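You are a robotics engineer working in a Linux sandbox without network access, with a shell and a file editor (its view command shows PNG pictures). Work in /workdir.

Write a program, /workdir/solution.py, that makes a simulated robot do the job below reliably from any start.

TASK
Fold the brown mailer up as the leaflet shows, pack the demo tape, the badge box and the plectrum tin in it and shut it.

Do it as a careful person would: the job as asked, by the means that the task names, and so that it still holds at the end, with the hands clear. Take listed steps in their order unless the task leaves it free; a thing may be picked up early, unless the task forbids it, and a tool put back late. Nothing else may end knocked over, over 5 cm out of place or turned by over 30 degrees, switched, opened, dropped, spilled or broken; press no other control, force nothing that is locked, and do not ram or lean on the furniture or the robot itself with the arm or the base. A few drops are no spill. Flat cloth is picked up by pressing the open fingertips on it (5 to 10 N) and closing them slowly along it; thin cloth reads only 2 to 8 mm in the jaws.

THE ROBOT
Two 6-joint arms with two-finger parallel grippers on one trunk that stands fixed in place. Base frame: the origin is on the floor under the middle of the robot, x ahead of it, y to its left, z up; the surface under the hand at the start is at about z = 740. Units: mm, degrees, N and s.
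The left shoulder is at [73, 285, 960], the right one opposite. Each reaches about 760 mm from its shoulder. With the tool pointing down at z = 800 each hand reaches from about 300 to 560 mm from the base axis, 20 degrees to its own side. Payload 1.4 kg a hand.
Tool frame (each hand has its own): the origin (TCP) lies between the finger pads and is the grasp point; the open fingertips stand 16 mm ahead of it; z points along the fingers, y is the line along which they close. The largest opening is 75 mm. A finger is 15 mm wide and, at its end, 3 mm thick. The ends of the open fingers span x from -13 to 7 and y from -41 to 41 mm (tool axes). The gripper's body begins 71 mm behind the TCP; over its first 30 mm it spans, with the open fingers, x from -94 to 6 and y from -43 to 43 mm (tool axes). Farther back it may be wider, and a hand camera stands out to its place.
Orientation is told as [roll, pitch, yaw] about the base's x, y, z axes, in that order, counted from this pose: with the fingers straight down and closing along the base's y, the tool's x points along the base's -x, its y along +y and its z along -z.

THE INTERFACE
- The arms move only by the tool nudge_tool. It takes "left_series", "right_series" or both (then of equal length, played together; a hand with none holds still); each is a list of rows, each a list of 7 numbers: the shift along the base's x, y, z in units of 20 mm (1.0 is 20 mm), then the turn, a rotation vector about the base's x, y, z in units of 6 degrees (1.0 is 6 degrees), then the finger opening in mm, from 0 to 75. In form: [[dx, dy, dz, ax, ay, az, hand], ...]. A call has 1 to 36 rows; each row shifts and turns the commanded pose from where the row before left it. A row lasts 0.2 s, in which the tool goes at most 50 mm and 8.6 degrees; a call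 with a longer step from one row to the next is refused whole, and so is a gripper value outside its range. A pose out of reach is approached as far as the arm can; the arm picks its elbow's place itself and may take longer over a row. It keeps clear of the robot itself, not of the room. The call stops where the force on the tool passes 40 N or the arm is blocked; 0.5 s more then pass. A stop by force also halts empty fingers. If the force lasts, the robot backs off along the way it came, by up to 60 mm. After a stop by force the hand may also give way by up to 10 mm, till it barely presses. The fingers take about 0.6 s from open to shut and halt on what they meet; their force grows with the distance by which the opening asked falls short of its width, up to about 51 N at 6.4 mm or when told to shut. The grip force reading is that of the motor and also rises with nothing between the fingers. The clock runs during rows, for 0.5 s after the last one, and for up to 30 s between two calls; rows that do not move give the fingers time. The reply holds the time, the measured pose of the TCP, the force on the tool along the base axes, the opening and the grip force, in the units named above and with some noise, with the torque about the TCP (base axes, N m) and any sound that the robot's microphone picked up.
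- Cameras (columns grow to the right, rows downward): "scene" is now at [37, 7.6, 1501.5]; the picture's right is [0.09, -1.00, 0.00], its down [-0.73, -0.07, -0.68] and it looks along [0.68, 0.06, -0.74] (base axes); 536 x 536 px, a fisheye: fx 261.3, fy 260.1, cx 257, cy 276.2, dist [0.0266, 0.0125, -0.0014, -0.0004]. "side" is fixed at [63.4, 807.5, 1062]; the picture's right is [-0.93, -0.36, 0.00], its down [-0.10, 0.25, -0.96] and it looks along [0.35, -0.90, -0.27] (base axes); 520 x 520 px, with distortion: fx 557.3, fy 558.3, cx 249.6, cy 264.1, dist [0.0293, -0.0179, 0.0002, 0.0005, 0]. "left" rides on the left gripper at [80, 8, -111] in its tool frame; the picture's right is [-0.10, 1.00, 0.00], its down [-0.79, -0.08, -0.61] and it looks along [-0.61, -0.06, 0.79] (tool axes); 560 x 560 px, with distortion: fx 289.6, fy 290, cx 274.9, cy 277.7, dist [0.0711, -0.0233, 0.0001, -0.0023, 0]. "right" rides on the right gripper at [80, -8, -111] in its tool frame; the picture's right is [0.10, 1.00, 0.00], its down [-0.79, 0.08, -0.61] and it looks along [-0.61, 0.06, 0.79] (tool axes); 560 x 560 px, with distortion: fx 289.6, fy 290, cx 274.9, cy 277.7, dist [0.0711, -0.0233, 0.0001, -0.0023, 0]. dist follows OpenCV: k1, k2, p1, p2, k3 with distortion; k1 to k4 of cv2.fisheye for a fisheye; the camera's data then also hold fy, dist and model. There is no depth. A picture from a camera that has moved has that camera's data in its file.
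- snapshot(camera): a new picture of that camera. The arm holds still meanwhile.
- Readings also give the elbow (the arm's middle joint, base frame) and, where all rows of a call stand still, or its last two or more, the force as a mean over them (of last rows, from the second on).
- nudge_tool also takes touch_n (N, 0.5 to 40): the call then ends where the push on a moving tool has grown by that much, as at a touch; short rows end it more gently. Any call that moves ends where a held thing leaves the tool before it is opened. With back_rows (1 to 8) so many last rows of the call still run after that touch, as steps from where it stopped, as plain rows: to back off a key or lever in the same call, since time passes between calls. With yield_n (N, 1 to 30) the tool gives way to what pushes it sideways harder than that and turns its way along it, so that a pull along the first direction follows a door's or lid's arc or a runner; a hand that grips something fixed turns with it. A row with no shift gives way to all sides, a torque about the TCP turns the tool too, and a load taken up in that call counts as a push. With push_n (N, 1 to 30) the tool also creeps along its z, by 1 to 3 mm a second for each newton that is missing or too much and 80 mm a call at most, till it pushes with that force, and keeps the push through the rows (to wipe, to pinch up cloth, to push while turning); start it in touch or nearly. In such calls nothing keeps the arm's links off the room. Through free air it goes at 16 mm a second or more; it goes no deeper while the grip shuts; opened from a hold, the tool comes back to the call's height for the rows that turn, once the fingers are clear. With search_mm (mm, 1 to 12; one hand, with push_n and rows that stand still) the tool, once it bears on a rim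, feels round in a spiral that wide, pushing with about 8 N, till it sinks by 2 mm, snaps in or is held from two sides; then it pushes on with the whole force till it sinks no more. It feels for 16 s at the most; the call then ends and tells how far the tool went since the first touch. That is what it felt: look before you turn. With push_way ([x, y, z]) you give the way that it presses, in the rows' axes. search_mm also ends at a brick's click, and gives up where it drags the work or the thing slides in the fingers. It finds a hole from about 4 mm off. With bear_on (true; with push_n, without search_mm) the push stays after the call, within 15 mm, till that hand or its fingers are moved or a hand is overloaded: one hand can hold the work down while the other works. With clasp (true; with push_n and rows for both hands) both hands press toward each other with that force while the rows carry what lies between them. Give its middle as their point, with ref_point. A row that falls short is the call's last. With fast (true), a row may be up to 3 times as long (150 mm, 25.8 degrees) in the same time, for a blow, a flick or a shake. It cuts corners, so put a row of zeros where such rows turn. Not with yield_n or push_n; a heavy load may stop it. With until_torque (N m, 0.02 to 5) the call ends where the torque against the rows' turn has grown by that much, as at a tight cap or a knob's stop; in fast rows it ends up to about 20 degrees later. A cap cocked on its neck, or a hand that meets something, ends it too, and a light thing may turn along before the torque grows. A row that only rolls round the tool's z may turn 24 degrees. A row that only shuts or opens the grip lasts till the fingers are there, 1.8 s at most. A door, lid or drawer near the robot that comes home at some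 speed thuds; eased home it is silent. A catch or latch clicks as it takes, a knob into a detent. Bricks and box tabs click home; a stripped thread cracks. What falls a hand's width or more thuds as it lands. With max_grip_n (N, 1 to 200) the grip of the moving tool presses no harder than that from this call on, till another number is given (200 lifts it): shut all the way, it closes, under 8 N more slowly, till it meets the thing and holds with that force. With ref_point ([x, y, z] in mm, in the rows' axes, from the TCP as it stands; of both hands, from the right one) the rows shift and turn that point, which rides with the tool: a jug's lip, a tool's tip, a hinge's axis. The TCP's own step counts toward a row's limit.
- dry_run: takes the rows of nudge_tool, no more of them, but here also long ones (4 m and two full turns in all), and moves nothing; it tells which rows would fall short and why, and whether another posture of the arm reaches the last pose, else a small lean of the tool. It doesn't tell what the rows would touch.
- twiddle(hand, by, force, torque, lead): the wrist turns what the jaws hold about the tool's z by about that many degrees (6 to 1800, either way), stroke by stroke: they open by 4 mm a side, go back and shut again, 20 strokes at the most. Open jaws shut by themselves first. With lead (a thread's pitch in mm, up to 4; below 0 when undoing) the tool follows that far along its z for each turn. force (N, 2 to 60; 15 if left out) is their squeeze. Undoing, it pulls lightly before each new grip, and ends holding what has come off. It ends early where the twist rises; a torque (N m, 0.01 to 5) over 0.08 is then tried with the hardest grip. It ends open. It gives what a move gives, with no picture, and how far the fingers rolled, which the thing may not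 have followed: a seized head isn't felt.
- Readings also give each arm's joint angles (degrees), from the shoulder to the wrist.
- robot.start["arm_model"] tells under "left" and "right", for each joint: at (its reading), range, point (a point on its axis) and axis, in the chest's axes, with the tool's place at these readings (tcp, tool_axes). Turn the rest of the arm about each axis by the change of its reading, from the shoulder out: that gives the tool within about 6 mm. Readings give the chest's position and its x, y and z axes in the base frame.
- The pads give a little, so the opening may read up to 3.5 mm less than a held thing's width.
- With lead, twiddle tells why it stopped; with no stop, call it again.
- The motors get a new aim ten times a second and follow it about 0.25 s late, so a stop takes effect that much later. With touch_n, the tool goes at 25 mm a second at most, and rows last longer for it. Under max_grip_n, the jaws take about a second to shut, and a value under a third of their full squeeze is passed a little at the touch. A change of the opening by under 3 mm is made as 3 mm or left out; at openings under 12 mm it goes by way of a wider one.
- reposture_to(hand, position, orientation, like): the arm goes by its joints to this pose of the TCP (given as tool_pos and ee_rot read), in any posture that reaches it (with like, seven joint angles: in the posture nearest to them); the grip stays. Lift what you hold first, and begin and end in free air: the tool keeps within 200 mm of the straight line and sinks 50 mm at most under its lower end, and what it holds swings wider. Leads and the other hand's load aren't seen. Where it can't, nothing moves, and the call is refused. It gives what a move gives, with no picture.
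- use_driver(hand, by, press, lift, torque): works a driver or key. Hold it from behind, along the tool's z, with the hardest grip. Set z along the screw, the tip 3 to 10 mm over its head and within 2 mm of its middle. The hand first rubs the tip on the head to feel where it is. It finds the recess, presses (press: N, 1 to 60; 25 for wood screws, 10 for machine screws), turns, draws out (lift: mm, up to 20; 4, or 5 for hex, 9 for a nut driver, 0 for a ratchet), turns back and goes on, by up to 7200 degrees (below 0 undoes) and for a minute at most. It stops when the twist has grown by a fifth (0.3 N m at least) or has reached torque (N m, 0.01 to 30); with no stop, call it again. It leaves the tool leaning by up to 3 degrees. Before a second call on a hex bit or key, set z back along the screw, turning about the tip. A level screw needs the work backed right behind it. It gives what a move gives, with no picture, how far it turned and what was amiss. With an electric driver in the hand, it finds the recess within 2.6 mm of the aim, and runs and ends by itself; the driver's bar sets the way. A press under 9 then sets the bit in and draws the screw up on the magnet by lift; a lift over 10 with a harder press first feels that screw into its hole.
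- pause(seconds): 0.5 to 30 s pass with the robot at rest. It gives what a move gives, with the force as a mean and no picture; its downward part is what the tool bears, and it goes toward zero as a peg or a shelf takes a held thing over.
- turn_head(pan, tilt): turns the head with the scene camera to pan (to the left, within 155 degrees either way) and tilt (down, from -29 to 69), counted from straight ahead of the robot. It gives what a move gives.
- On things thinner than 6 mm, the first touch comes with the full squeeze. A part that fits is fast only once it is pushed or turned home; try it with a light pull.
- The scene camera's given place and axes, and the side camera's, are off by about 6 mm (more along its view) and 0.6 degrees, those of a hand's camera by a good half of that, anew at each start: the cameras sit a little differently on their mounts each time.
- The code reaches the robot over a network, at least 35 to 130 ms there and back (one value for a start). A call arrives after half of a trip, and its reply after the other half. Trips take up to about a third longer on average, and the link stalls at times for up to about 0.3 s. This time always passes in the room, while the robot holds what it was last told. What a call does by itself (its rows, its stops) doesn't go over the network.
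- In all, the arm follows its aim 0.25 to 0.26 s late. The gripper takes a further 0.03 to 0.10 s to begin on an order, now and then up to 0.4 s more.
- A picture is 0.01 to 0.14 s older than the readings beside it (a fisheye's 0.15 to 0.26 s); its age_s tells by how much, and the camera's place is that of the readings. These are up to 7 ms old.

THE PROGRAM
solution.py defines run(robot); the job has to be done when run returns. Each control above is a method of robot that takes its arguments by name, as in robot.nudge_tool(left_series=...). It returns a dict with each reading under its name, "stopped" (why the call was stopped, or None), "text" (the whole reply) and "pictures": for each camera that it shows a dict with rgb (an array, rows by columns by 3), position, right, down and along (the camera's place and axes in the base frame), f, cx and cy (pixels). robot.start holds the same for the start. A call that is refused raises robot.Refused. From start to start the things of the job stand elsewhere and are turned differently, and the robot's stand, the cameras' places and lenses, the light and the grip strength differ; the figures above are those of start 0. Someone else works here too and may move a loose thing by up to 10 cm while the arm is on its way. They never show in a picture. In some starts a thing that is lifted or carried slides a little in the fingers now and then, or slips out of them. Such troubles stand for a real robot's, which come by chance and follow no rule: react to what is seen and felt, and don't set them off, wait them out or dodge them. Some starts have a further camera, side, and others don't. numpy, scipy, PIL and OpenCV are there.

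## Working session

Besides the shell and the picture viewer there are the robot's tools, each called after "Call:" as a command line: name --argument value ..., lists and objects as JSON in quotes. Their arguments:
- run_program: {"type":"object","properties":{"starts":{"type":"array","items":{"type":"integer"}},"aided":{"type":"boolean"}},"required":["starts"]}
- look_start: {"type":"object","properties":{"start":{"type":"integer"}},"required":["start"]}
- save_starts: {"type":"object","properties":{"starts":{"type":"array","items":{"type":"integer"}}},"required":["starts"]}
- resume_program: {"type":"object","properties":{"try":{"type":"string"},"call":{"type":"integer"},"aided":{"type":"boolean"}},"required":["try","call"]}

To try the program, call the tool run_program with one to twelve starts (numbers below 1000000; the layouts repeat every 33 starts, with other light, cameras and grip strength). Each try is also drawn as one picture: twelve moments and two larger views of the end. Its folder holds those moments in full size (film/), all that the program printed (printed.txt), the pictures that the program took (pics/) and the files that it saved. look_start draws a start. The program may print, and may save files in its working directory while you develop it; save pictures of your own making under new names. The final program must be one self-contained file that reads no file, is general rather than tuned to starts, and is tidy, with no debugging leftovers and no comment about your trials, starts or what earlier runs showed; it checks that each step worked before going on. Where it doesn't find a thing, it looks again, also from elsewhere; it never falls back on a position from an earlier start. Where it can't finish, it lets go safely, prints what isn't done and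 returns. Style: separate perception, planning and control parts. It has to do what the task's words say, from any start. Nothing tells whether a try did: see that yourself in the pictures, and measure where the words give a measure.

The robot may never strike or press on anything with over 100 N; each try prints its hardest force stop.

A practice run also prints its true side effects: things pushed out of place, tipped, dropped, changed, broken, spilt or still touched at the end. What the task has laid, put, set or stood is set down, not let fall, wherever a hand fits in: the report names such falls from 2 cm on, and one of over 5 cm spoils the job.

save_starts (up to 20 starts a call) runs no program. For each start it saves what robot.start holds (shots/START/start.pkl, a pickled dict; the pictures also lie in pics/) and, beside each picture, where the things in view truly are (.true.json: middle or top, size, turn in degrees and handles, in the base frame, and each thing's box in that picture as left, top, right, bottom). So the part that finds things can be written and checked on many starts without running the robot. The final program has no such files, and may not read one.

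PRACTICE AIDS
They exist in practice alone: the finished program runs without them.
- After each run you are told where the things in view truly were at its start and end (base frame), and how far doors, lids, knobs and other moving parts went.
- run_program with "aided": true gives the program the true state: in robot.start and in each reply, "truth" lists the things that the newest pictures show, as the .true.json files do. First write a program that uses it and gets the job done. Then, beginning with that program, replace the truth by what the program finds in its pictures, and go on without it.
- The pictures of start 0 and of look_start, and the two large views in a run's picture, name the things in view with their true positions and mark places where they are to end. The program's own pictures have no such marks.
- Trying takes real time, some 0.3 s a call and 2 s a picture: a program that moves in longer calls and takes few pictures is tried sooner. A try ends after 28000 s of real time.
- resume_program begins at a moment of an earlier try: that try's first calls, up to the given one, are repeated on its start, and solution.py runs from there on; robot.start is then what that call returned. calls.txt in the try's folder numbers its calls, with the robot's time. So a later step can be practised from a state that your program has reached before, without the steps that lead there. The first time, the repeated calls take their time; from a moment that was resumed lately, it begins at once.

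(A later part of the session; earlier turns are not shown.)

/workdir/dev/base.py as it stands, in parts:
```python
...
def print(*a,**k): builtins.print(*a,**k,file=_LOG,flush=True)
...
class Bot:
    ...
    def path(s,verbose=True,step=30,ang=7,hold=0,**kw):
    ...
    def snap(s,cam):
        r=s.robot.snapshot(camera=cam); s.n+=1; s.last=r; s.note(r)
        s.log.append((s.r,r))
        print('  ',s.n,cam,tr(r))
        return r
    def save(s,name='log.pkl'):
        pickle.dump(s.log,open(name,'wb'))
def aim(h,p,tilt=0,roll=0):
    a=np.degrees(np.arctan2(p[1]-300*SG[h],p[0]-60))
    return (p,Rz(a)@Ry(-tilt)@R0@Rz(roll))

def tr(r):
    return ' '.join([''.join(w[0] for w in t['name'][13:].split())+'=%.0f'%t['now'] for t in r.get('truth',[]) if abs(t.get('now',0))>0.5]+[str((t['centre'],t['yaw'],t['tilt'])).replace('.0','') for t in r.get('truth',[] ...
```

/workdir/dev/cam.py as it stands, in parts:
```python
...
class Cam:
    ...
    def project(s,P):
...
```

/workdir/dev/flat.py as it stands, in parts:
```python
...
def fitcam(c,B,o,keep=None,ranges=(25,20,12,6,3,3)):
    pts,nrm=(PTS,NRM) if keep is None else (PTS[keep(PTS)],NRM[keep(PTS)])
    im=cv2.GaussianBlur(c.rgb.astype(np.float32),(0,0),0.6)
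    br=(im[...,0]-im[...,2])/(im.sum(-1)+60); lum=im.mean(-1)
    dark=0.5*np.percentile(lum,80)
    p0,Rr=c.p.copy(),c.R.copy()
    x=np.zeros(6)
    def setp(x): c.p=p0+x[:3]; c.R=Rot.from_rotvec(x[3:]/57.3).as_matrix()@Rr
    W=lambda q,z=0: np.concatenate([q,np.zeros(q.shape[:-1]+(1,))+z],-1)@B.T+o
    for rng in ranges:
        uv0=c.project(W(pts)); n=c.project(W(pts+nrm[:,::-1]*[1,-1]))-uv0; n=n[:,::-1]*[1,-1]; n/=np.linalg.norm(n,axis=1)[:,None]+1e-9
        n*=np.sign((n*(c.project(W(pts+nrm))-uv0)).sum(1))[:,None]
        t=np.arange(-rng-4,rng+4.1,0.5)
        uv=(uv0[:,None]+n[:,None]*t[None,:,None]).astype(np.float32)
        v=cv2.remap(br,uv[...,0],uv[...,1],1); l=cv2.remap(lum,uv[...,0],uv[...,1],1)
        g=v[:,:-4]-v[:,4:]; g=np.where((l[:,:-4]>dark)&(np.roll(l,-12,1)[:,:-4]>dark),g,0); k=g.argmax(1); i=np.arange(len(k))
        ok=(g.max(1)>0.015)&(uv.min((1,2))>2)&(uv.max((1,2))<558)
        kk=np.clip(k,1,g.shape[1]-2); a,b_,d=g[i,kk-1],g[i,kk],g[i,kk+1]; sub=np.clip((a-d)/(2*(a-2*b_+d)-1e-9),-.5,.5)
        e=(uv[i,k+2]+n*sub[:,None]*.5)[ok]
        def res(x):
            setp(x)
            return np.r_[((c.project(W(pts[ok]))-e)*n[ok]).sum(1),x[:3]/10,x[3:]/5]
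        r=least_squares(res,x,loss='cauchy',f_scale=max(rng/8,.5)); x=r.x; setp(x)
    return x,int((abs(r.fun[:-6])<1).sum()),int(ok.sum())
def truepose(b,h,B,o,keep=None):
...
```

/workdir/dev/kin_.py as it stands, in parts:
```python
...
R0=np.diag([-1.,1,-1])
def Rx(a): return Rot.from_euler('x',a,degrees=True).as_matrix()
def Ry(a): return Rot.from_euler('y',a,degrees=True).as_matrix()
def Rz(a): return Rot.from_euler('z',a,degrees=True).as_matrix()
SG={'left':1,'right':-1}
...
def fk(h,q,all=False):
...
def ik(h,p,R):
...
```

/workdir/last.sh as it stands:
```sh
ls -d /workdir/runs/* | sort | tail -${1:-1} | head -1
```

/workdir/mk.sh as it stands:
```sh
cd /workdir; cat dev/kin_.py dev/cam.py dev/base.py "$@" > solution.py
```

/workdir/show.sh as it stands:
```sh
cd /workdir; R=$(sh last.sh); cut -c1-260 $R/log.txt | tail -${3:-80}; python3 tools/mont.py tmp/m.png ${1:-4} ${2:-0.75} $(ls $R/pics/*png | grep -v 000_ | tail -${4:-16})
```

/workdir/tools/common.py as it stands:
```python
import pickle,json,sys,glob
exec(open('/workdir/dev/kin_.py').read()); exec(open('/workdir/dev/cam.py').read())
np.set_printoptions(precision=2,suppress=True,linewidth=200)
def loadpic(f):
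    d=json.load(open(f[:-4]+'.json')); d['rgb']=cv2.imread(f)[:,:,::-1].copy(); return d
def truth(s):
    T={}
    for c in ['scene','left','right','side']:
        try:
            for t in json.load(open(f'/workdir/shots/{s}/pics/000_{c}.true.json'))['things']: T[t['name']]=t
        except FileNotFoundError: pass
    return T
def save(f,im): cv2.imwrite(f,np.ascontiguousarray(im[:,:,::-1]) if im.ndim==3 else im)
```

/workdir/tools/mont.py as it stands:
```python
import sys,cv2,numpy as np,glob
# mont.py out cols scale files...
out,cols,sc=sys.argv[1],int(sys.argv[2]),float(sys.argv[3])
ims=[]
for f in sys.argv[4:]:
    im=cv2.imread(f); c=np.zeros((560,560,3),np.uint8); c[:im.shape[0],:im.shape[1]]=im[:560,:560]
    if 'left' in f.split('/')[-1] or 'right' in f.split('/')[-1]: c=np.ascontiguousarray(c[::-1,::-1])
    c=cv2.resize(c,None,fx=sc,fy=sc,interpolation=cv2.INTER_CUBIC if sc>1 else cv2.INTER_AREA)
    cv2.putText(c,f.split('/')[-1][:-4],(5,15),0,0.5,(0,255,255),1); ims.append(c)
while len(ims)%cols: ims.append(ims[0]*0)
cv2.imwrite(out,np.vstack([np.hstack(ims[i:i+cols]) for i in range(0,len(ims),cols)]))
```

```bash
cd /workdir; cat > tmp/a.py <<'E'
exec(open('tools/common.py').read()); exec(open('dev/flat.py').read())
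np.set_printoptions(precision=1,suppress=True,linewidth=200,formatter={'float':'{:5.1f}'.format})
for f in sorted(glob.glob('runs/01[01]*/rec.pkl'))[:1]:
  print(f)
  for e in pickle.load(open(f,'rb')):
    h=e['h'];m=e['m'];r=e['r'];B=Rz(m['yaw']); o=np.array([*m['centre'][:2],742.7])
    c=Cam(e['pic']); p0,R0_=c.p.copy(),c.R.copy()
    x,n,k=fitcam(c,B,o,ranges=(35,25,20,12,6,3,3))
    p=np.array(r[h+'_tool_pos']);R=Rot.from_euler('xyz',r[h+'_ee_rot'],degrees=True).as_matrix()@R0
    D=c.R@R0_.T; pt,Rt=c.p+D@(p-p0),D@R
    q=ik(h,p,R); qt=ik(h,pt,Rt); qc=ik(h,*e['cmd']); q0=ik(h,*e['c0'])
    if qt is None: continue
    print(h[0],'%3d/%3d'%(n,k),'cmd-read',(qc-q)*np.sign(qc-q0),'true-read',qt-q,''.join('+' if v>0 else '-' for v in qc-q0),'dp',pt-p)
E
python3 tmp/a.py
```

```text
runs/010_start21/rec.pkl
l 154/176 cmd-read [  0.3   1.1   1.3  -0.1   0.7   0.3] true-read [ -1.6   4.0  -5.1   6.0  -2.6  -0.5] -+---- dp [  2.1   5.6  -8.0]
l 155/160 cmd-read [  0.4   0.8   0.8  -0.3   0.4   0.1] true-read [ -3.7   2.5  -1.9   4.3  -3.1  -2.3] +-+++- dp [  3.9  18.5 -10.3]
l 107/123 cmd-read [  0.3   0.9   0.2  -0.1   0.6   0.3] true-read [ -3.1   4.2  -5.8   6.0  -2.9  -2.2] ++-+++ dp [  8.7  15.5  -8.4]
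l 188/198 cmd-read [  0.3   0.5   0.6   0.8   0.3   0.2] true-read [ -2.6   4.0  -3.0   4.1  -3.0  -1.5] --+--+ dp [  0.7   7.6 -11.3]
l 161/189 cmd-read [  0.4   0.9   0.6   0.3   0.6   0.5] true-read [ -2.9   4.8  -6.6   6.7  -2.8  -2.1] ++-+++ dp [  7.3  13.6  -6.9]
l 161/196 cmd-read [  0.2   1.1   0.7  -0.1   0.4   0.5] true-read [ -3.0   2.7  -2.7   4.0  -2.2  -1.8] +-+-++ dp [  7.4  17.3  -7.1]
l 124/139 cmd-read [  0.3  -0.6   0.3   0.1   0.4   0.6] true-read [ -3.0   2.9  -3.0   4.3  -2.6  -2.3] -++--+ dp [  6.4  17.0  -7.8]
l 126/159 cmd-read [  0.2   0.6   0.1   0.1   0.4   0.3] true-read [ -1.7   7.3 -12.2  10.3  -1.9  -1.0] -+-+-- dp [  4.9   9.0  -5.0]
l 131/152 cmd-read [  0.2   1.0   0.8   0.6   0.3   0.4] true-read [ -1.7   5.3  -8.3   8.6  -2.0  -0.8] --+--- dp [  3.4   7.9  -3.0]
l 139/160 cmd-read [  0.2   0.7   0.6   0.7   0.6   0.3] true-read [ -3.2   3.2  -3.3   4.2  -2.4  -1.9] +-+-++ dp [  3.7  12.4  -4.3]
l 137/193 cmd-read [  0.4   0.7   0.5   0.4   0.3   0.2] true-read [ -1.5   6.0 -10.2   9.4  -2.1  -0.6] -+-+-- dp [  1.0   8.1  -4.2]
l 116/138 cmd-read [  0.2   1.0   0.4   0.3   0.3   0.5] true-read [ -2.2   4.3  -6.2   6.8  -2.0  -0.8] +-+-++ dp [  4.0  12.8  -6.8]
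l 121/135 cmd-read [  0.3   0.9   0.6   0.6   0.2   0.5] true-read [ -3.2   3.0  -3.2   5.0  -2.3  -1.9] +-+--- dp [  5.6  16.9  -5.1]
l 102/116 cmd-read [  0.5   1.0   0.5   0.4   0.2   0.1] true-read [ -1.6   4.1  -6.2   6.0  -1.3  -0.6] -+-+++ dp [  3.1   7.3  -2.0]
l  74/ 84 cmd-read [  0.4   1.1   1.0  -1.2   0.8   0.3] true-read [ -3.1   3.0  -3.3   4.4  -1.8  -1.5] +-+++- dp [  6.1  15.6  -4.9]
l 135/166 cmd-read [  0.4   0.6   0.7   0.9  -0.2   0.4] true-read [ -2.6   3.9  -3.9   4.4  -2.9  -1.5] --+--+ dp [  3.8   9.2 -10.3]
l 187/210 cmd-read [  0.3   0.3   0.6   0.1   0.2  -0.0] true-read [ -3.1   3.1  -2.7   4.3  -2.8  -1.7] +--+-- dp [  4.8  14.6 -10.0]
l 108/109 cmd-read [  0.3   0.8  -0.0  -0.4   0.6  -0.1] true-read [ -3.5   0.8   0.5   1.9  -2.5  -1.6] ++-++- dp [  5.0  20.4  -6.6]
l 126/140 cmd-read [  0.5   0.4   0.1   0.4   0.2   0.4] true-read [ -2.7   3.5  -4.6   5.1  -1.9  -1.5] --+-++ dp [  4.9   9.9  -0.6]
l  77/ 79 cmd-read [  0.4   0.5   0.4   0.7   0.1  -0.2] true-read [ -3.6   1.3   0.5   1.7  -2.8  -1.4] +-+--- dp [  3.3  21.6 -11.1]
l 101/114 cmd-read [  0.4   0.9   0.2   0.5  -0.2   0.6] true-read [ -2.6   3.4  -4.4   5.1  -1.6  -1.4] -+-+++ dp [  5.9  11.4  -1.7]
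l 160/195 cmd-read [  0.2   0.8   0.3   0.4   0.5   0.7] true-read [ -2.9   3.3  -3.7   4.7  -1.8  -1.4] +---++ dp [  6.4  15.6  -6.0]
l  98/ 99 cmd-read [  0.5   0.9  -0.6   0.2   0.4   0.2] true-read [ -1.7   3.9  -5.5   5.7  -1.3  -0.4] -+++-- dp [  3.9   5.7  -0.0]
l 113/114 cmd-read [ -0.0   1.1   0.4   0.0   0.4   0.8] true-read [ -2.9   3.5  -4.7   5.1  -1.5  -1.3] ++-+++ dp [  6.8  12.9  -0.5]
l 138/152 cmd-read [  0.2   0.6   0.1   0.4   0.2   0.1] true-read [ -3.0   3.3  -4.2   4.7  -1.4  -1.4] +-+--- dp [  6.9  13.6  -1.7]
l 108/125 cmd-read [  0.4   1.2  -0.8   0.4   0.7  -0.0] true-read [ -1.4   4.6  -7.2   7.9  -2.1  -0.3] -++--- dp [  3.3   4.5  -1.8]
l 169/195 cmd-read [  0.1   0.5   0.5  -0.5   0.4   0.1] true-read [ -2.7   3.3  -3.6   4.5  -2.3  -1.3] +-+++- dp [  2.9  11.3  -4.4]
l 150/174 cmd-read [  0.5   1.4   1.0   0.4   0.7  -0.3] true-read [ -1.4   6.2  -9.6   8.7  -2.3  -0.8] -+-+-- dp [  3.6   4.6  -3.8]
l  87/ 97 cmd-read [  0.1   1.4   1.1   0.5   0.7   0.5] true-read [ -2.4   8.0 -15.2  12.6  -2.4  -1.1] ++-+++ dp [  6.7  11.1   3.3]
l  87/105 cmd-read [  0.4   0.7   0.4   0.4   0.7   0.6] true-read [ -2.4   3.5  -5.1   6.7  -1.9  -1.5] --+--+ dp [  4.5  13.8  -0.8]
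r 154/184 cmd-read [  0.1   0.8   0.8   0.5   0.3   0.4] true-read [ -1.1   1.0  -1.8   1.6  -0.8   2.6] ++-+++ dp [  4.4  -0.6   1.1]
r 163/173 cmd-read [  0.2   0.8   0.4   0.0   0.5   0.6] true-read [ -1.1  -0.1   0.6   0.3  -1.1   2.0] -+-+-- dp [  0.6  -4.8   0.1]
r 143/161 cmd-read [  0.2   1.1   0.7   0.5   0.3   0.3] true-read [ -1.1   0.2   0.0   0.7  -1.0   2.3] +-+-+- dp [ -0.0  -4.4  -1.1]
r 223/252 cmd-read [  0.3   0.6   0.2  -0.0   0.3   0.3] true-read [ -1.2  -0.3  -0.1   1.3  -1.4   2.0] --+--- dp [ -3.1  -3.0   2.5]
r 130/149 cmd-read [  0.2   0.5   0.3   0.1   0.4   0.3] true-read [ -1.1  -0.0   0.1   1.0  -1.4   2.2] ++-++- dp [ -3.5  -5.9  -1.3]
r 146/165 cmd-read [  0.2   0.4   0.5   0.4   0.4   0.3] true-read [ -0.9  -0.1  -0.1   0.7  -0.6   2.2] -+-+-+ dp [  0.1  -2.4   1.3]
r 136/172 cmd-read [  0.3   0.8   1.1   1.0   0.2   0.6] true-read [ -1.2   0.8  -1.2   1.2  -0.5   2.6] ++-+++ dp [  5.5  -2.5   0.4]
r 112/120 cmd-read [  0.0   0.8   0.2   0.3   0.3   0.4] true-read [ -1.1   0.5  -0.8   1.5  -1.1   2.4] +-+--- dp [ -1.9  -5.1  -0.2]
r 174/189 cmd-read [  0.3   0.7   0.2   0.2   0.6   0.5] true-read [ -1.0   0.3  -0.7   1.5  -1.3   2.1] --+--+ dp [ -1.9  -2.3   1.8]
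r 102/126 cmd-read [  0.4   0.8   0.8   0.6   0.6   0.7] true-read [ -1.2   0.6  -1.7   2.4  -0.9   2.8] ++-+++ dp [  3.5  -4.4   1.8]
r 136/150 cmd-read [  0.1  -0.8  -0.6  -0.1   0.5   0.7] true-read [ -1.0   0.3  -0.0   0.7  -1.4   2.7] ++-++- dp [ -2.4  -6.0  -3.6]
r 159/161 cmd-read [ -0.2   0.6   0.7   0.8   0.9   0.6] true-read [ -1.6  -1.3   1.6   0.7  -1.8   1.7] +-+--- dp [ -4.0 -12.0  -3.0]
r 177/197 cmd-read [  0.2   0.5   0.1  -0.2   0.5   0.4] true-read [ -1.0   0.8  -1.5   1.7  -1.1   1.9] -+-+-+ dp [  1.3  -2.4   1.2]
r 170/198 cmd-read [  0.1   0.4  -0.1  -0.1   0.5   0.2] true-read [ -0.8   0.3  -0.1   0.2  -0.8   2.9] ++-++- dp [ -0.5  -1.7  -2.1]
r  91/103 cmd-read [ -0.2   0.9   0.5   0.5   0.5   0.6] true-read [ -1.0   0.1  -0.2   1.3  -1.2   2.3] +-+--- dp [ -3.2  -5.6  -1.2]
r 163/192 cmd-read [  0.1   0.3   0.1   1.0   0.4   0.7] true-read [ -0.8   0.4  -1.1   2.1  -1.5   1.9] --+--+ dp [ -2.5  -1.3   0.3]
r 195/204 cmd-read [  0.1   0.7   0.4   0.5   0.1   0.7] true-read [ -1.8  -0.8   0.6   1.3  -1.9   1.6] +-+-+- dp [ -4.3  -8.1  -0.6]
r 128/136 cmd-read [  0.1   0.7   0.7   0.3   0.2   0.5] true-read [ -1.1   0.0   0.0   1.1  -1.2   2.2] ++-++- dp [ -2.8  -6.4  -1.0]
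r 151/188 cmd-read [  0.2   0.5   0.3   0.1   0.6   0.5] true-read [ -0.7  -0.1   0.3   0.4  -0.9   2.2] -+-+++ dp [ -2.0  -2.3  -1.1]
r 168/203 cmd-read [ -0.0   1.0   1.0   0.8   0.4   0.8] true-read [ -0.8   0.1   0.0   0.6  -0.7   2.5] +-+--- dp [ -1.5  -2.8  -0.4]
r 176/226 cmd-read [  0.4   1.0   0.7   0.7   0.6   0.7] true-read [ -0.8  -0.2  -0.1   1.1  -1.3   2.2] --+--- dp [ -4.3  -3.1  -0.2]
r 173/221 cmd-read [  0.4  -0.1  -0.9  -0.0   0.5   0.2] true-read [ -0.6   0.1  -1.3   1.1  -0.4   2.8] -+-+-+ dp [  5.0   0.2   5.8]
r 127/139 cmd-read [ -0.0   0.3  -0.0   0.6   0.0   0.5] true-read [ -1.1  -0.8   1.8  -0.3  -1.2   2.3] ++--+- dp [ -3.2  -8.6  -1.9]
r 159/171 cmd-read [  0.3  -0.1  -0.6  -0.5   0.1   0.2] true-read [ -1.2   0.9  -1.2   1.1  -1.7   1.5] -+-+++ dp [  0.8  -2.6  -2.2]
r 130/133 cmd-read [  0.1   1.2   1.1   0.9   0.9   0.8] true-read [ -1.3  -1.2   2.4  -0.4  -1.2   2.3] +-+--- dp [ -3.7 -11.4  -1.9]
r 114/118 cmd-read [  0.0   0.5   0.2   0.1   0.6   0.6] true-read [ -0.9  -0.1   0.5   0.2  -0.6   2.1] -+-+++ dp [  1.2  -4.0  -1.3]
r 114/127 cmd-read [  0.1   1.4   1.1  -0.3  -0.1   0.5] true-read [ -0.7   0.3  -0.3   0.5  -0.8   3.1] +-++-- dp [ -1.8  -1.8  -0.3]
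r 100/127 cmd-read [  0.1   0.0  -0.9   1.5   0.6   0.2] true-read [ -0.9   1.3  -2.1   1.9  -0.8   2.1] -+--++ dp [  2.6  -2.9  -1.6]
r 142/176 cmd-read [  0.1   1.2   0.9   0.6   0.0   0.5] true-read [ -0.8   0.4  -1.0   1.6  -0.6   2.5] --+--- dp [  1.1  -1.1   2.1]
r 113/151 cmd-read [ -0.0   1.1   1.1   0.9  -0.3   0.7] true-read [ -1.1  -0.1  -0.2   1.2  -0.5   2.0] --+--+ dp [  1.7  -4.3   1.6]
```

```bash
cd /workdir; python3 - <<'E'
s=open('dev/flat.py').read()
s=s.replace("    return x,int((abs(r.fun[:-6])<1).sum()),int(ok.sum())","    g=abs(r.fun[:-6])<1.2; c.obs=(pts[ok][g],n[ok][g],e[g])\n    return x,int((abs(r.fun[:-6])<1).sum()),int(ok.sum())")
open('dev/flat.py','w').write(s)
E
cat > tmp/a.py <<'E'
exec(open('tools/common.py').read()); exec(open('dev/flat.py').read())
np.set_printoptions(precision=1,suppress=True,linewidth=200,formatter={'float':'{:5.2f}'.format})
def grav(h,q):
    p,R,P=fk(h,q,True); s=SG[h]; W=P[3]
    coms=[(P[0]+P[1])/2,(P[1]+P[2])/2,(P[2]+P[3])/2,W+R@[0,0,70]]; ms=[1.4,1.0,0.5,1.0]
    n=Rz(-s*q[0])@[0,1,0]; a5=Rz(-s*q[0])@Ry(q[1]+q[2]+q[3])@[-s,0,0]
    t=[0]
    for j in range(3): t.append(sum(np.cross(coms[k]-P[j],[0,0,-9.81*ms[k]])@n for k in range(j,4))/1000)
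    t.append(np.cross(coms[3]-W,[0,0,-9.81])@a5/1000); t.append(0)
    return np.array(t)
for f in sorted(glob.glob('runs/010*/rec.pkl')):
  rec=pickle.load(open(f,'rb'))
  for h in SG:
    D=[]
    for e in rec:
        if e['h']!=h: continue
        m=e['m'];r=e['r'];B=Rz(m['yaw']); o=np.array([*m['centre'][:2],742.7])
        c=Cam(e['pic']); p0,R0_=c.p.copy(),c.R.copy()
        x,n,k=fitcam(c,B,o,ranges=(35,25,20,12,6,3,3))
        p=np.array(r[h+'_tool_pos']);R=Rot.from_euler('xyz',r[h+'_ee_rot'],degrees=True).as_matrix()@R0
        q=ik(h,p,R); qc=ik(h,*e['cmd']); q0=ik(h,*e['c0'])
        D.append((c,q,np.clip((qc-q0)/2,-1,1),grav(h,q),R.T@(p0-p),R.T@R0_,c.p.copy(),c.R.copy()))
    def place(x,d,dq=0):
        c,q,dr,g,cp,cR=d[:6]
        p,R=fk(h,q+x[:6]-x[6:12]*dr+np.r_[0,x[12:16],0]*g+dq)
        c.p=p+R@(cp+x[16:19]); c.R=R@Rot.from_rotvec(x[19:22]/57.3).as_matrix()@cR
        return p,R
    def res(x):
        out=[x[:6]/3,x[6:12]/1,x[12:16]/.5,x[16:19]/3,x[19:22]/.3,x[22:25]/.4]
        for d in D:
            place(x,d); c=d[0]; P,n,e=c.obs
            Wp=np.c_[P,0*P[:,0]]@(B@Rz(x[24])).T+o+[x[22],x[23],0]
            out.append(((c.project(Wp[::3])-e[::3])*n[::3]).sum(1)/5)
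        return np.concatenate(out)
    r=least_squares(res,np.zeros(25)); x=r.x
    print(f,h,'rms px',5*r.fun[25:].std()); print(' off',x[:6],'\n back',x[6:12],'\n sag',x[12:16],'cam',x[16:22],'blank',x[22:])
    E=[];DQ=[]
    for d in D:
        p,R=place(x,d)
        def res2(dq):
            place(x,d,dq); c=d[0]; P,n,e=c.obs
            Wp=np.c_[P,0*P[:,0]]@(B@Rz(x[24])).T+o+[x[22],x[23],0]
            return np.r_[((c.project(Wp)-e)*n).sum(1)/2,dq/.5]
        r2=least_squares(res2,np.zeros(6)); p2,R2=place(x,d,r2.x); E.append(p2-p); DQ.append(r2.x)
    print(' tcp resid sd',np.std(E,0),'max',np.abs(E).max(0),'dq sd',np.std(DQ,0))
E
python3 tmp/a.py
```

```text
runs/010_start21/rec.pkl left rms px 1.4904432446394955
 off [-2.50  3.05 -3.30  4.44 -1.90  0.65] 
 back [ 0.22  0.10 -0.01  0.01  0.04  0.10] 
 sag [-0.12  0.22  0.38 -0.84] cam [-1.56 -0.31  3.50  0.01 -0.03 -0.01] blank [-0.95  0.60  1.95]
 tcp resid sd [ 1.03  1.65  0.94] max [ 2.64  3.45  2.46] dq sd [ 0.29  0.30  0.43  0.32  0.25  0.32]
runs/010_start21/rec.pkl right rms px 1.1433649927921101
 off [-1.32 -0.12 -0.85  0.26 -1.17  2.57] 
 back [ 0.18 -0.00 -0.04  0.03  0.05  0.06] 
 sag [ 0.04  0.27  0.23  0.09] cam [-1.65  1.68 -2.59  0.00 -0.27 -0.01] blank [ 0.01  0.15 -0.63]
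 tcp resid sd [ 0.83  0.99  0.82] max [ 2.04  2.39  2.75] dq sd [ 0.17  0.23  0.27  0.15  0.17  0.34]
runs/010_start31/rec.pkl left rms px 1.5440600798791402
 off [-0.16  0.70 -1.90  1.64  1.40 -0.46] 
 back [ 0.18 -0.00 -0.09  0.01  0.05  0.03] 
 sag [-0.01  0.22  0.41 -0.42] cam [ 2.04 -0.11  3.65  0.05  0.19  0.00] blank [-0.74  0.57  0.51]
 tcp resid sd [ 1.49  1.16  0.98] max [ 7.36  2.37  2.38] dq sd [ 0.18  0.19  0.20  0.23  0.41  0.66]
runs/010_start31/rec.pkl right rms px 1.2145684166672432
 off [-0.32  1.92 -2.32  2.25  1.26  1.60] 
 back [ 0.23 -0.09 -0.08  0.03  0.01  0.03] 
 sag [-0.07  0.18  0.12 -0.62] cam [-2.38 -3.42  1.59 -0.21  0.01  0.09] blank [-0.71 -0.46 -0.49]
 tcp resid sd [ 0.67  1.25  0.75] max [ 1.36  3.50  1.95] dq sd [ 0.16  0.20  0.26  0.22  0.14  0.22]
```

```bash
cd /workdir; cat > tmp/a.py <<'E'
exec(open('tools/common.py').read()); exec(open('dev/flat.py').read())
np.set_printoptions(precision=1,suppress=True,linewidth=200,formatter={'float':'{:5.2f}'.format})
def grav(h,q):
    p,R,P=fk(h,q,True); s=SG[h]; W=P[3]
    coms=[(P[0]+P[1])/2,(P[1]+P[2])/2,(P[2]+P[3])/2,W+R@[0,0,70]]; ms=[1.4,1.0,0.5,1.0]
    n=Rz(-s*q[0])@[0,1,0]; a5=Rz(-s*q[0])@Ry(q[1]+q[2]+q[3])@[-s,0,0]
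    t=[0]
    for j in range(3): t.append(sum(np.cross(coms[k]-P[j],[0,0,-9.81*ms[k]])@n for k in range(j,4))/1000)
    t.append(np.cross(coms[3]-W,[0,0,-9.81])@a5/1000); t.append(0)
    return np.array(t)
def jac(h,q):
    p,R=fk(h,q); J=np.zeros((6,6))
    for j in range(6):
        d=np.zeros(6); d[j]=1e-3; p2,R2=fk(h,q+d); J[:3,j]=(p2-p)/1000/np.radians(1e-3); J[3:,j]=Rot.from_matrix(R2@R.T).as_rotvec()/np.radians(1e-3)
    return J
TAU=[];DQ=[];DIR=[];G=[]
for f in sorted(glob.glob('runs/010*/rec.pkl')):
  rec=pickle.load(open(f,'rb'))
  for h in SG:
    D=[]
    for e in rec:
        if e['h']!=h: continue
        m=e['m'];r=e['r'];B=Rz(m['yaw']); o=np.array([*m['centre'][:2],742.7])
        c=Cam(e['pic']); p0,R0_=c.p.copy(),c.R.copy()
        x,n,k=fitcam(c,B,o,ranges=(35,25,20,12,6,3,3))
        p=np.array(r[h+'_tool_pos']);R=Rot.from_euler('xyz',r[h+'_ee_rot'],degrees=True).as_matrix()@R0
        q=ik(h,p,R); qc=ik(h,*e['cmd']); q0=ik(h,*e['c0'])
        D.append((c,q,np.clip((qc-q0)/2,-1,1),grav(h,q),R.T@(p0-p),R.T@R0_,c.p.copy(),c.R.copy()))
        TAU.append(jac(h,q).T@np.r_[r[h+'_force'],r[h+'_ft_torque']]); DQ.append(qc-q); DIR.append(qc-q0); G.append(grav(h,q))
    qm=np.mean([d[1] for d in D],0)
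    def place(x,d,dq=0):
        c,q,dr,g,cp,cR=d[:6]
        p,R=fk(h,q+x[:6]-x[6:12]*dr+np.r_[0,x[12:16],0]*g+x[25:31]*(q-qm)/57.3+x[31:37]*((q-qm)/57.3)**2+dq)
        c.p=p+R@(cp+x[16:19]); c.R=R@Rot.from_rotvec(x[19:22]/57.3).as_matrix()@cR
        return p,R
    def res(x):
        out=[x[:6]/3,x[6:12]/1,x[12:16]/.5,x[16:19]/3,x[19:22]/.3,x[22:25]/.3,x[25:37]/2]
        for d in D:
            place(x,d); c=d[0]; P,n,e=c.obs
            Wp=np.c_[P,0*P[:,0]]@(B@Rz(x[24])).T+o+[x[22],x[23],0]
            out.append(((c.project(Wp[::3])-e[::3])*n[::3]).sum(1)/2)
        return np.concatenate(out)
    r=least_squares(res,np.zeros(37),loss='soft_l1'); x=r.x
    print(f,h,'rms px',2*r.fun[37:].std()); print(' off',x[:6],'back',x[6:12],'\n sag',x[12:16],'cam',x[16:22],'blank',x[22:25],'\n gain',x[25:31],'quad',x[31:])
TAU,DQ,DIR,G=map(np.array,(TAU,DQ,DIR,G))
for j in range(6):
    k=abs(DIR[:,j])>3; s=np.sign(DIR[k,j])
    a=np.linalg.lstsq(np.c_[s,s*0+1,s*abs(G[k,j])],DQ[k,j],rcond=None)[0]
    print(j,'kp',np.polyfit(np.radians(DQ[:,j]),TAU[:,j],1),'corr',np.corrcoef(DQ[:,j],TAU[:,j])[0,1].round(2),'lag',(DQ[k,j]*s).mean().round(2),(DQ[k,j]*s).std().round(2),a)
E
python3 tmp/a.py
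```

```text
runs/010_start21/rec.pkl left rms px 0.8572541722276482
 off [-2.02 -0.13 -0.85  4.22 -2.15  0.55] back [ 0.13  0.08 -0.00  0.02  0.01  0.08] 
 sag [ 0.15 -0.06  1.18  0.16] cam [-1.17 -0.38  3.15 -0.02 -0.29 -0.00] blank [-8.62  0.55  1.45] 
 gain [-0.84 -1.14  0.45  0.88 -0.14  0.17] quad [-0.16  0.39 -0.08 -0.92 -0.77  0.09]
runs/010_start21/rec.pkl right rms px 1.0654637002577896
 off [-1.29  0.13 -0.45  0.05 -1.11  2.66] back [ 0.18  0.00 -0.05  0.01  0.03  0.10] 
 sag [ 0.03  0.21  0.27  0.03] cam [-1.71  1.90 -3.83  0.08 -0.27 -0.01] blank [ 0.01  0.07 -0.75] 
 gain [ 0.05 -0.36 -0.26  0.04 -0.02  0.07] quad [-0.53 -0.34  0.23 -0.49 -1.51  0.20]
runs/010_start31/rec.pkl left rms px 1.2576297628696675
 off [ 0.01  1.30 -1.25  1.34  1.20 -0.57] back [ 0.17  0.05 -0.02  0.02  0.05  0.08] 
 sag [-0.07  0.21  0.13 -0.12] cam [ 2.12 -0.71  0.81 -0.12  0.06  0.01] blank [-3.87  0.37  0.30] 
 gain [-0.81  0.03 -0.30 -0.27 -0.32 -0.02] quad [-0.61  0.44  0.02 -0.62  0.04  0.19]
runs/010_start31/rec.pkl right rms px 0.8079740347570242
 off [ 0.00  0.88 -0.28  1.43  1.26  1.60] back [ 0.19  0.02  0.01  0.02  0.05  0.05] 
 sag [ 0.01  0.01  0.63  0.03] cam [-3.20 -3.53 -0.90 -0.25 -0.05  0.06] blank [-5.71 -0.28 -0.19] 
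 gain [-0.39 -0.79 -0.27  0.52  0.28  0.01] quad [ 0.29  0.21  0.10 -0.99 -1.11  0.08]
0 kp [-13.38  0.03] corr -0.31 lag 0.26 0.14 [ 0.26  0.01  0.00]
1 kp [10.00  0.07] corr 0.52 lag 0.72 0.39 [ 0.19 -0.10  0.06]
2 kp [-33.88  0.00] corr -0.67 lag 0.42 0.52 [-0.38 -0.01  0.17]
3 kp [20.75  0.04] corr 0.43 lag 0.34 0.41 [ 0.44 -0.09 -0.31]
4 kp [ 1.58 -0.01] corr 0.16 lag 0.45 0.23 [ 0.36  0.01  0.89]
5 kp [-0.79 -0.00] corr -0.12 lag 0.41 0.23 [ 0.41  0.08  0.00]
```

```bash
cd /workdir; cat > dev/e1.py <<'E'
def run(robot):
    b=Bot(robot)
    m=b.T['brown mailer']; B=Rz(m['yaw']); o=np.array([*m['centre'][:2],740.])
    W=lambda x,y,z: o+B@[x,y,z]
    RL=aim('left',W(-50,0,0),20)[1]
    def at(p,R,t=[0,0,16]): return (p-R@t,R)
    b.path(left=[(*at(W(-60,0,60),RL),0),at(W(-60,0,15),RL)])
    b.path(left=[at(W(-60,0,-28),RL)],hold=3,step=4)
    tip=np.array([0,-37.5,16.])
    def rel(dy,dz,**k): p,R=b.cmd['right']; b.path(right=[(p+B@[dy,0,dz],R)],**k)
    for tilt in [8,20]:
        print('TILT',tilt)
        RR=Rz(m['yaw']+90)@Rx(tilt)@R0
        b.path(right=[(*at(W(253,0,60),RR,tip),75),at(W(253,0,15),RR,tip)],step=15)
        r=b.path(right=[at(W(253,0,-25),RR,tip)],step=2,touch_n=3); print(r['stopped'])
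        rel(0,-3,hold=1)
        b.snap('right')
        for x in range(4): rel(-10,0,hold=1,step=4)
        b.snap('right')
        for z in [2,2,2,2,2,2,3,4,5]:
            rel(0,z,hold=1,step=3); t=b.T['right inner wall']; print('      ',t['now'],t['handles'])
        b.snap('right')
        rel(60,10,hold=1)
    b.snap('side')
    b.save()
E
sh mk.sh dev/flat.py dev/e1.py
```

```text
(no output)
```

Call:
run_program --starts '[31]' --aided true

```text
start 31: the program ran to its end; ended at 52 s after 43 calls; force stops 0; side effects: mo box is still touched; picture: runs/011_start31/film.png
truly, at the start (base frame, mm): brown mailer middle [425.0, -23.0, 741.0], turned -86.0 degrees; demo tape middle [535.0, 317.0, 775.0], turned -55.0 degrees; brown mailer inside top [429.0, -23.0, 743.0], turned -86.0 degrees; badge box middle [358.0, -341.0, 749.0], turned 90.0 degrees; plectrum tin middle [563.0, -209.0, 748.0], turned 96.0 degrees; brown mailer left front ear middle [326.0, 82.0, 741.0], turned to -0.0 degrees (shut 90.0, open 0.0); brown mailer left outer wall middle [416.0, 104.0, 741.0], turned to -0.0 degrees (shut 90.0, open 0.0); brown mailer left wall top middle [413.0, 144.0, 741.0], turned to 0.0 degrees (shut 90.0, open 0.0); brown mailer front wall middle [333.0, -30.0, 741.0], turned to -0.0 degrees (shut 90.0, open 0.0); brown mailer left inner wall middle [410.0, 183.0, 741.0], turned to 0.0 degrees (shut 90.0, open 0.0); brown mailer right front ear middle [342.0, -142.0, 741.0], turned to -0.0 degrees (shut 90.0, open 0.0); brown mailer right inner wall middle [441.0, -229.0, 741.0], turned to 0.0 degrees (shut 90.0, open 0.0); brown mailer right wall top middle [438.0, -190.0, 741.0], turned to 0.0 degrees (shut 90.0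, open 0.0); brown mailer right outer wall middle [435.0, -150.0, 741.0], turned to -0.0 degrees (shut 90.0, open 0.0); brown mailer left back ear middle [508.0, 96.0, 741.0], turned to 0.0 degrees (shut 90.0, open 0.0); brown mailer back wall middle [518.0, -16.0, 741.0], turned to -0.0 degrees (shut 90.0, open 0.0)
truly, at the end (base frame, mm): brown mailer middle [425.0, -6.0, 742.0], turned -88.0 degrees; demo tape middle [535.0, 317.0, 775.0], turned -55.0 degrees; brown mailer inside top [429.0, -6.0, 743.0], turned -88.0 degrees; badge box middle [358.0, -341.0, 749.0], turned 90.0 degrees; plectrum tin middle [563.0, -209.0, 748.0], turned 96.0 degrees; brown mailer right inner wall middle [432.0, -213.0, 743.0], turned to 1.2 degrees (shut 90.0, open 0.0); brown mailer left outer wall middle [420.0, 121.0, 742.0], turned to 0.0 degrees (shut 90.0, open 0.0); brown mailer right wall top middle [431.0, -173.0, 742.0], turned to 1.0 degrees (shut 90.0, open 0.0); brown mailer back wall middle [518.0, -3.0, 742.0], turned to -0.0 degrees (shut 90.0, open 0.0); brown mailer front wall middle [332.0, -9.0, 742.0], turned to 0.0 degrees (shut 90.0, open 0.0); brown mailer left back ear middle [512.0, 110.0, 742.0], turned to 0.0 degrees (shut 90.0, open 0.0); brown mailer left front ear middle [329.0, 103.0, 742.0], turned to 0.0 degrees (shut 90.0, open 0.0); brown mailer left wall top middle [419.0, 161.0, 742.0], turned to -0.0 degrees (shut 90.0, open 0.0); brown mailer right outer wall middle [430.0, -134.0, 741.0], turned to -0.0 degrees (shut 90.0, open 0.0); brown mailer left inner wall middle [417.0, 200.0, 742.0], turned to -0.0 degrees (shut 90.0, open 0.0); brown mailer right back ear middle [521.0, -115.0, 742.0], turned to 0.0 degrees (shut 90.0, open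 0.0)
truly, parts that move: brown mailer left front ear turns from 90 (shut) to 0 (open) degrees: -0 at the start, -0 to -0 on the way, 0 at the end; brown mailer left outer wall turns from 90 (shut) to 0 (open) degrees: -0 at the start, -0 to -0 on the way, 0 at the end; brown mailer left wall top turns from 90 (shut) to 0 (open) degrees: 0 at the start, 0 to 0 on the way, -0 at the end; brown mailer front wall turns from 90 (shut) to 0 (open) degrees: -0 at the start, -0 to -0 on the way, 0 at the end; brown mailer left inner wall turns from 90 (shut) to 0 (open) degrees: 0 at the start, 0 to 0 on the way, -0 at the end; brown mailer right front ear turns from 90 (shut) to 0 (open) degrees: -0 at the start, -0 to -0 on the way, 0 at the end; brown mailer right inner wall turns from 90 (shut) to 0 (open) degrees: 0 at the start, 0 to 1.3 on the way, 1.2 at the end; brown mailer right wall top turns from 90 (shut) to 0 (open) degrees: 0 at the start, 0 to 1.5 on the way, 1 at the end
```

```bash
sh /workdir/show.sh 4 0.6 80 8
```

```text
1 l [420.   39.9 776.8] F [ 0.  -0.4 -0.5] e [ 3.6 -0.3  6.8] ([425, -23, 741], -86, 0)  
2 l [420.5  39.3 759.9] F [-4.5  3.5 16.4] e [ 4.1 -0.9 32.9] ([425, -23, 741], -86, 0)  
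TILT 8
3 r [ 444.  -239.9  782.1] F [ 1.3 -0.8  0.5] e [3.8 0.7 6. ] ([425, -23, 741], -86, 0)  
4 r [ 442.8 -239.7  760.5] F [ 1.  -1.6  1.4] e [ 2.6  0.9 24.4] ([426, -23, 741], -86, 0) stopped in row 15 (right hand): the force on the tool change 
stopped in row 15 (right hand): the force on the tool changed by as much as was asked; the commanded pose now lies on the row's line, as far along as the tool got
5 r [ 443.  -239.7  760.2] F [0.1 1.  1.9] e [0.2 0.  2.7] ([426, -23, 741], -86, 0)  
   6 right ([426, -23, 741], -86, 0)
7 r [ 442.3 -233.   760.2] F [-1.3 -0.7  0.1] e [ 0.2 -3.3  2.7] ([426, -23, 741], -86, 0)  
8 r [ 441.6 -225.3  760.2] F [ 0.  -0.9  0.1] e [ 0.2 -5.6  2.7] ([426, -23, 741], -86, 0)  
9 r [ 441.4 -223.2  759.3] F [ 0.2 -4.4  1.1] e [  0.7 -13.4   1.8] ([426, -23, 741], -86, 0)  
10 r [ 440.5 -219.2  758.6] F [-1.2 -4.4  0.5] e [  0.5 -19.4   1.1] ([426, -20, 741], -86, 0)  
   11 right ([426, -20, 741], -86, 0)
12 r [ 440.  -217.9  758.6] F [-1.1 -2.3  0.1] e [ -0.  -18.1  -0.9] ([426, -18, 741], -86, 0)  
       0.0 [[442.0, -253.0, 742.0]]
13 r [ 439.9 -216.8  759. ] F [-1.3 -3.6  0.1] e [ -0.1 -17.   -2.5] ([426, -17, 742], -86, 0)  
       0.0 [[441.0, -251.0, 742.0]]
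14 r [ 439.5 -215.7  759.2] F [ 0.  -2.2 -0.8] e [ -0.5 -15.9  -4.3] ([426, -16, 742], -86, 0)  
       0.0 [[441.0, -250.0, 742.0]]
15 r [ 439.2 -215.1  760.4] F [-1.1 -1.8 -0.1] e [ -0.8 -15.3  -5.1] ([426, -15, 742], -86, 0)  
       0.0 [[441.0, -249.0, 743.0]]
16 r [ 438.9 -214.6  760.7] F [-0.1 -1.6 -0.9] e [ -1.1 -14.8  -6.8] ([426, -14, 742], -86, 0)  
       0.0 [[441.0, -249.0, 743.0]]
17 r [ 437.9 -214.   760.8] F [-0.1 -1.4 -1.3] e [ -2.1 -14.2  -8.7] ([426, -14, 742], -87, 0)  
       0.0 [[440.0, -248.0, 743.0]]
18 r [ 437.1 -213.5  762.2] F [-0.7 -0.9 -0.9] e [ -2.9 -13.7 -10.3] row=1 ([426, -13, 742], -87, 0)  
       0.0 [[439.0, -248.0, 744.0]]
19 r [ 436.9 -213.1  766. ] F [-0.8 -1.1 -0.6] e [ -3.1 -13.3 -10.5] rwt=1 row=2 ([426, -13, 741], -87, 0)  
       0.4 [[439.0, -247.0, 747.0]]
20 r [ 437.  -212.6  770.8] F [ 0.  -0.9 -1.2] e [ -3.  -12.8 -10.7] riw=1 rwt=1 row=3 ([426, -13, 741], -87, 0)  
       1.2 [[438.0, -247.0, 752.0]]
   21 right riw=1 rwt=1 row=3 ([426, -13, 741], -87, 0)
22 r [ 440.6 -260.2  783.8] F [-0.5  1.5 -1.8] e [-3.6 -0.5 -7.7] riw=1 rwt=1 ([426, -13, 741], -87, 0)  
TILT 20
23 r [ 443.4 -246.2  787.5] F [0.1 0.8 1.4] e [ 2.8 -0.5  4.6] riw=1 rwt=1 ([426, -13, 741], -87, 0)  
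24 r [ 443.6 -245.8  768.1] F [-1.3 -0.3  1.5] e [ 3.  -0.1 25.2] riw=1 rwt=1 ([426, -13, 741], -87, 0) stopped in row 12 (right hand): the force on the tool change 
stopped in row 12 (right hand): the force on the tool changed by as much as was asked; the commanded pose now lies on the row's line, as far along as the tool got
25 r [ 444.1 -246.2  768. ] F [0.4 0.6 1.7] e [ 0.5 -0.4  2.9] riw=1 rwt=1 ([426, -13, 741], -87, 0)  
   26 right riw=1 rwt=1 ([426, -13, 741], -87, 0)
27 r [ 444.7 -243.2  768.1] F [ 1.6 -3.   2.4] e [ 1.8 -7.4  3. ] riw=1 rwt=1 ([426, -13, 741], -87, 0)  
28 r [ 444.8 -241.6  767. ] F [ 0.4 -2.6  3.6] e [  2.6 -15.8   1.9] riw=1 rwt=1 ([426, -13, 741], -87, 0)  
29 r [ 443.7 -223.3  767.5] F [ 2.6 -0.4  2. ] e [ 2.2 -7.4  2.4] riw=1 rwt=1 ([426, -13, 741], -87, 0)  
30 r [ 444.2 -221.6  766.9] F [ 2.1 -3.2  5.3] e [  3.4 -15.7   1.8] riw=1 rwt=1 ([426, -13, 741], -87, 0)  
   31 right riw=1 rwt=1 ([426, -13, 741], -87, 0)
32 r [ 444.1 -221.6  767.1] F [ 2.7 -2.3  3. ] e [  3.3 -15.7   0. ] riw=1 rwt=1 ([426, -13, 741], -87, 0)  
       1.1 [[439.0, -247.0, 744.0]]
33 r [ 442.9 -217.7  767.8] F [ 1.9 -1.2  1.2] e [  2.1 -11.8  -1.3] riw=1 rwt=1 ([426, -12, 742], -87, 0)  
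       1.0 [[438.0, -246.0, 744.0]]
34 r [ 442.5 -217.   768. ] F [ 0.6 -1.2 -0.7] e [  1.7 -11.1  -3.1] riw=1 rwt=1 ([426, -11, 741], -87, 0)  
       1.0 [[438.0, -245.0, 744.0]]
35 r [ 442.3 -216.5  768.3] F [ 1.5 -0.8 -0.2] e [  1.5 -10.6  -4.8] riw=1 rwt=1 ([426, -10, 742], -87, 0)  
       1.0 [[438.0, -245.0, 744.0]]
36 r [ 441.6 -215.4  768.3] F [ 2.3 -0.6 -1.1] e [ 0.8 -9.5 -6.8] riw=1 rwt=1 ([426, -9, 742], -87, 0)  
       1.0 [[437.0, -243.0, 744.0]]
37 r [ 440.9 -214.6  769.4] F [1.1 0.  0.1] e [ 0.1 -8.7 -7.7] riw=1 rwt=1 ([426, -8, 742], -87, 0)  
       1.0 [[436.0, -243.0, 745.0]]
38 r [ 439.  -213.5  771.2] F [-0.2 -0.5 -0.3] e [-1.8 -7.6 -8.9] riw=1 rwt=1 row=1 ([425, -7, 742], -88, 0)  
       1.0 [[435.0, -241.0, 746.0]]
39 r [ 439.2 -213.   775.5] F [ 1.3 -0.8 -1.5] e [-1.6 -7.1 -8.6] riw=1 rwt=1 row=3 ([425, -6, 742], -88, 0)  
       1.0 [[435.0, -241.0, 750.0]]
40 r [ 437.6 -213.1  780.2] F [ 0.6  0.1 -1.4] e [-3.2 -7.2 -8.9] riw=1 rwt=2 row=4 ([425, -6, 742], -88, 0)  
       1.3 [[434.0, -240.0, 754.0]]
   41 right riw=1 rwt=2 row=4 ([425, -6, 742], -88, 0)
42 r [ 439.3 -265.8  793.2] F [-1.2  0.3 -1.8] e [-5.7 -0.  -5.9] riw=1 rwt=1 ([425, -6, 742], -88, 0)  
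   43 side riw=1 rwt=1 ([425, -6, 742], -88, 0)
```

View /workdir/tmp/m.png

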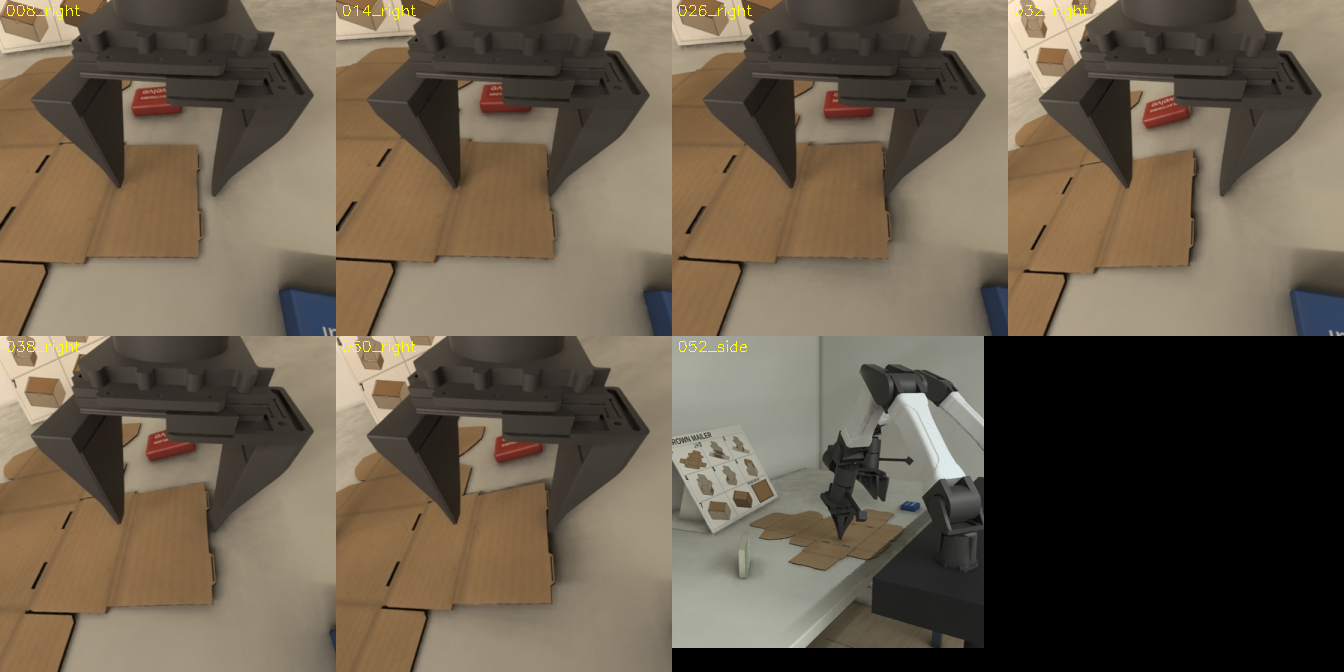

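```bash
cd /workdir; cat > dev/e1.py <<'E'
def run(robot):
    b=Bot(robot)
    m=b.T['brown mailer']; B=Rz(m['yaw']); o=np.array([*m['centre'][:2],740.])
    W=lambda x,y,z: o+B@[x,y,z]
    RL=Rz(-80)@Ry(-35)@R0
    def at(p,R,t=[0,0,16]): return (p-R@t,R)
    b.path(left=[(*at(W(-70,0,60),RL),0),at(W(-70,0,15),RL)])
    b.path(left=[at(W(-70,0,-20),RL)],hold=3,step=4)
    tip=np.array([0,-37.5,16.])
    def rel(dy,dz,**k): p,R=b.cmd['right']; b.path(right=[(p+B@[0,dy,dz],R)],**k)
    RR=Rz(m['yaw']+180)@Rx(12)@R0
    if (RR@tip)[0]>0: tip[1]*=-1; RR=Rz(m['yaw']+180)@Rx(-12)@R0
    if (RR@[0,0,1])[0]<0: RR=Rz(m['yaw']+180)@Rx(-12)@R0
    X=70
    b.path(right=[(*at(W(X,-138,60),RR,tip),75),at(W(X,-138,15),RR,tip)],step=15)
    r=b.path(right=[at(W(X,-138,-25),RR,tip)],step=2,touch_n=3)
    p,R=b.cmd['right']; z0=(p+R@tip)[2]-740
    b.snap('right')
    A=lambda y,z: at(W(X,y,z+z0),RR,tip)
    def arc(a,r,dz=0): a=np.radians(a); return A(-56.5-r*np.cos(a),dz+r*np.sin(a))
    b.path(right=[A(-130,-1),A(-108,0),A(-108,10),arc(20,55,8),arc(35,55,8)],step=8,hold=1)
    b.snap('right')
    def rest():
        for t in (1,4): b.r=robot.pause(seconds=t); print('   rest',tr(b.r), b.r['left_tool_pos'])
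    b.path(right=[arc(45,55,8)],hold=1,step=8)
    b.path(right=[arc(60,52,4)],hold=1,step=8)
    b.path(right=[arc(75,52,0)],hold=1,step=8)
    b.path(right=[arc(60,52,0),arc(30,52,0),arc(10,60,0)],hold=1,step=10); rest()
    for top in [100,125,150]:
        b.path(right=[arc(a,55,0) for a in range(25,top+1,25)],hold=2,step=10); 
        b.snap('right')
        b.path(right=[arc(a,55,0) for a in range(top,24,-25)],hold=2,step=10); rest()
    b.r=robot.pause(seconds=25); print('   rest',tr(b.r))
    b.snap('side')
    b.save()
E
sh mk.sh dev/flat.py dev/e1.py
```

```text
(no output)
```

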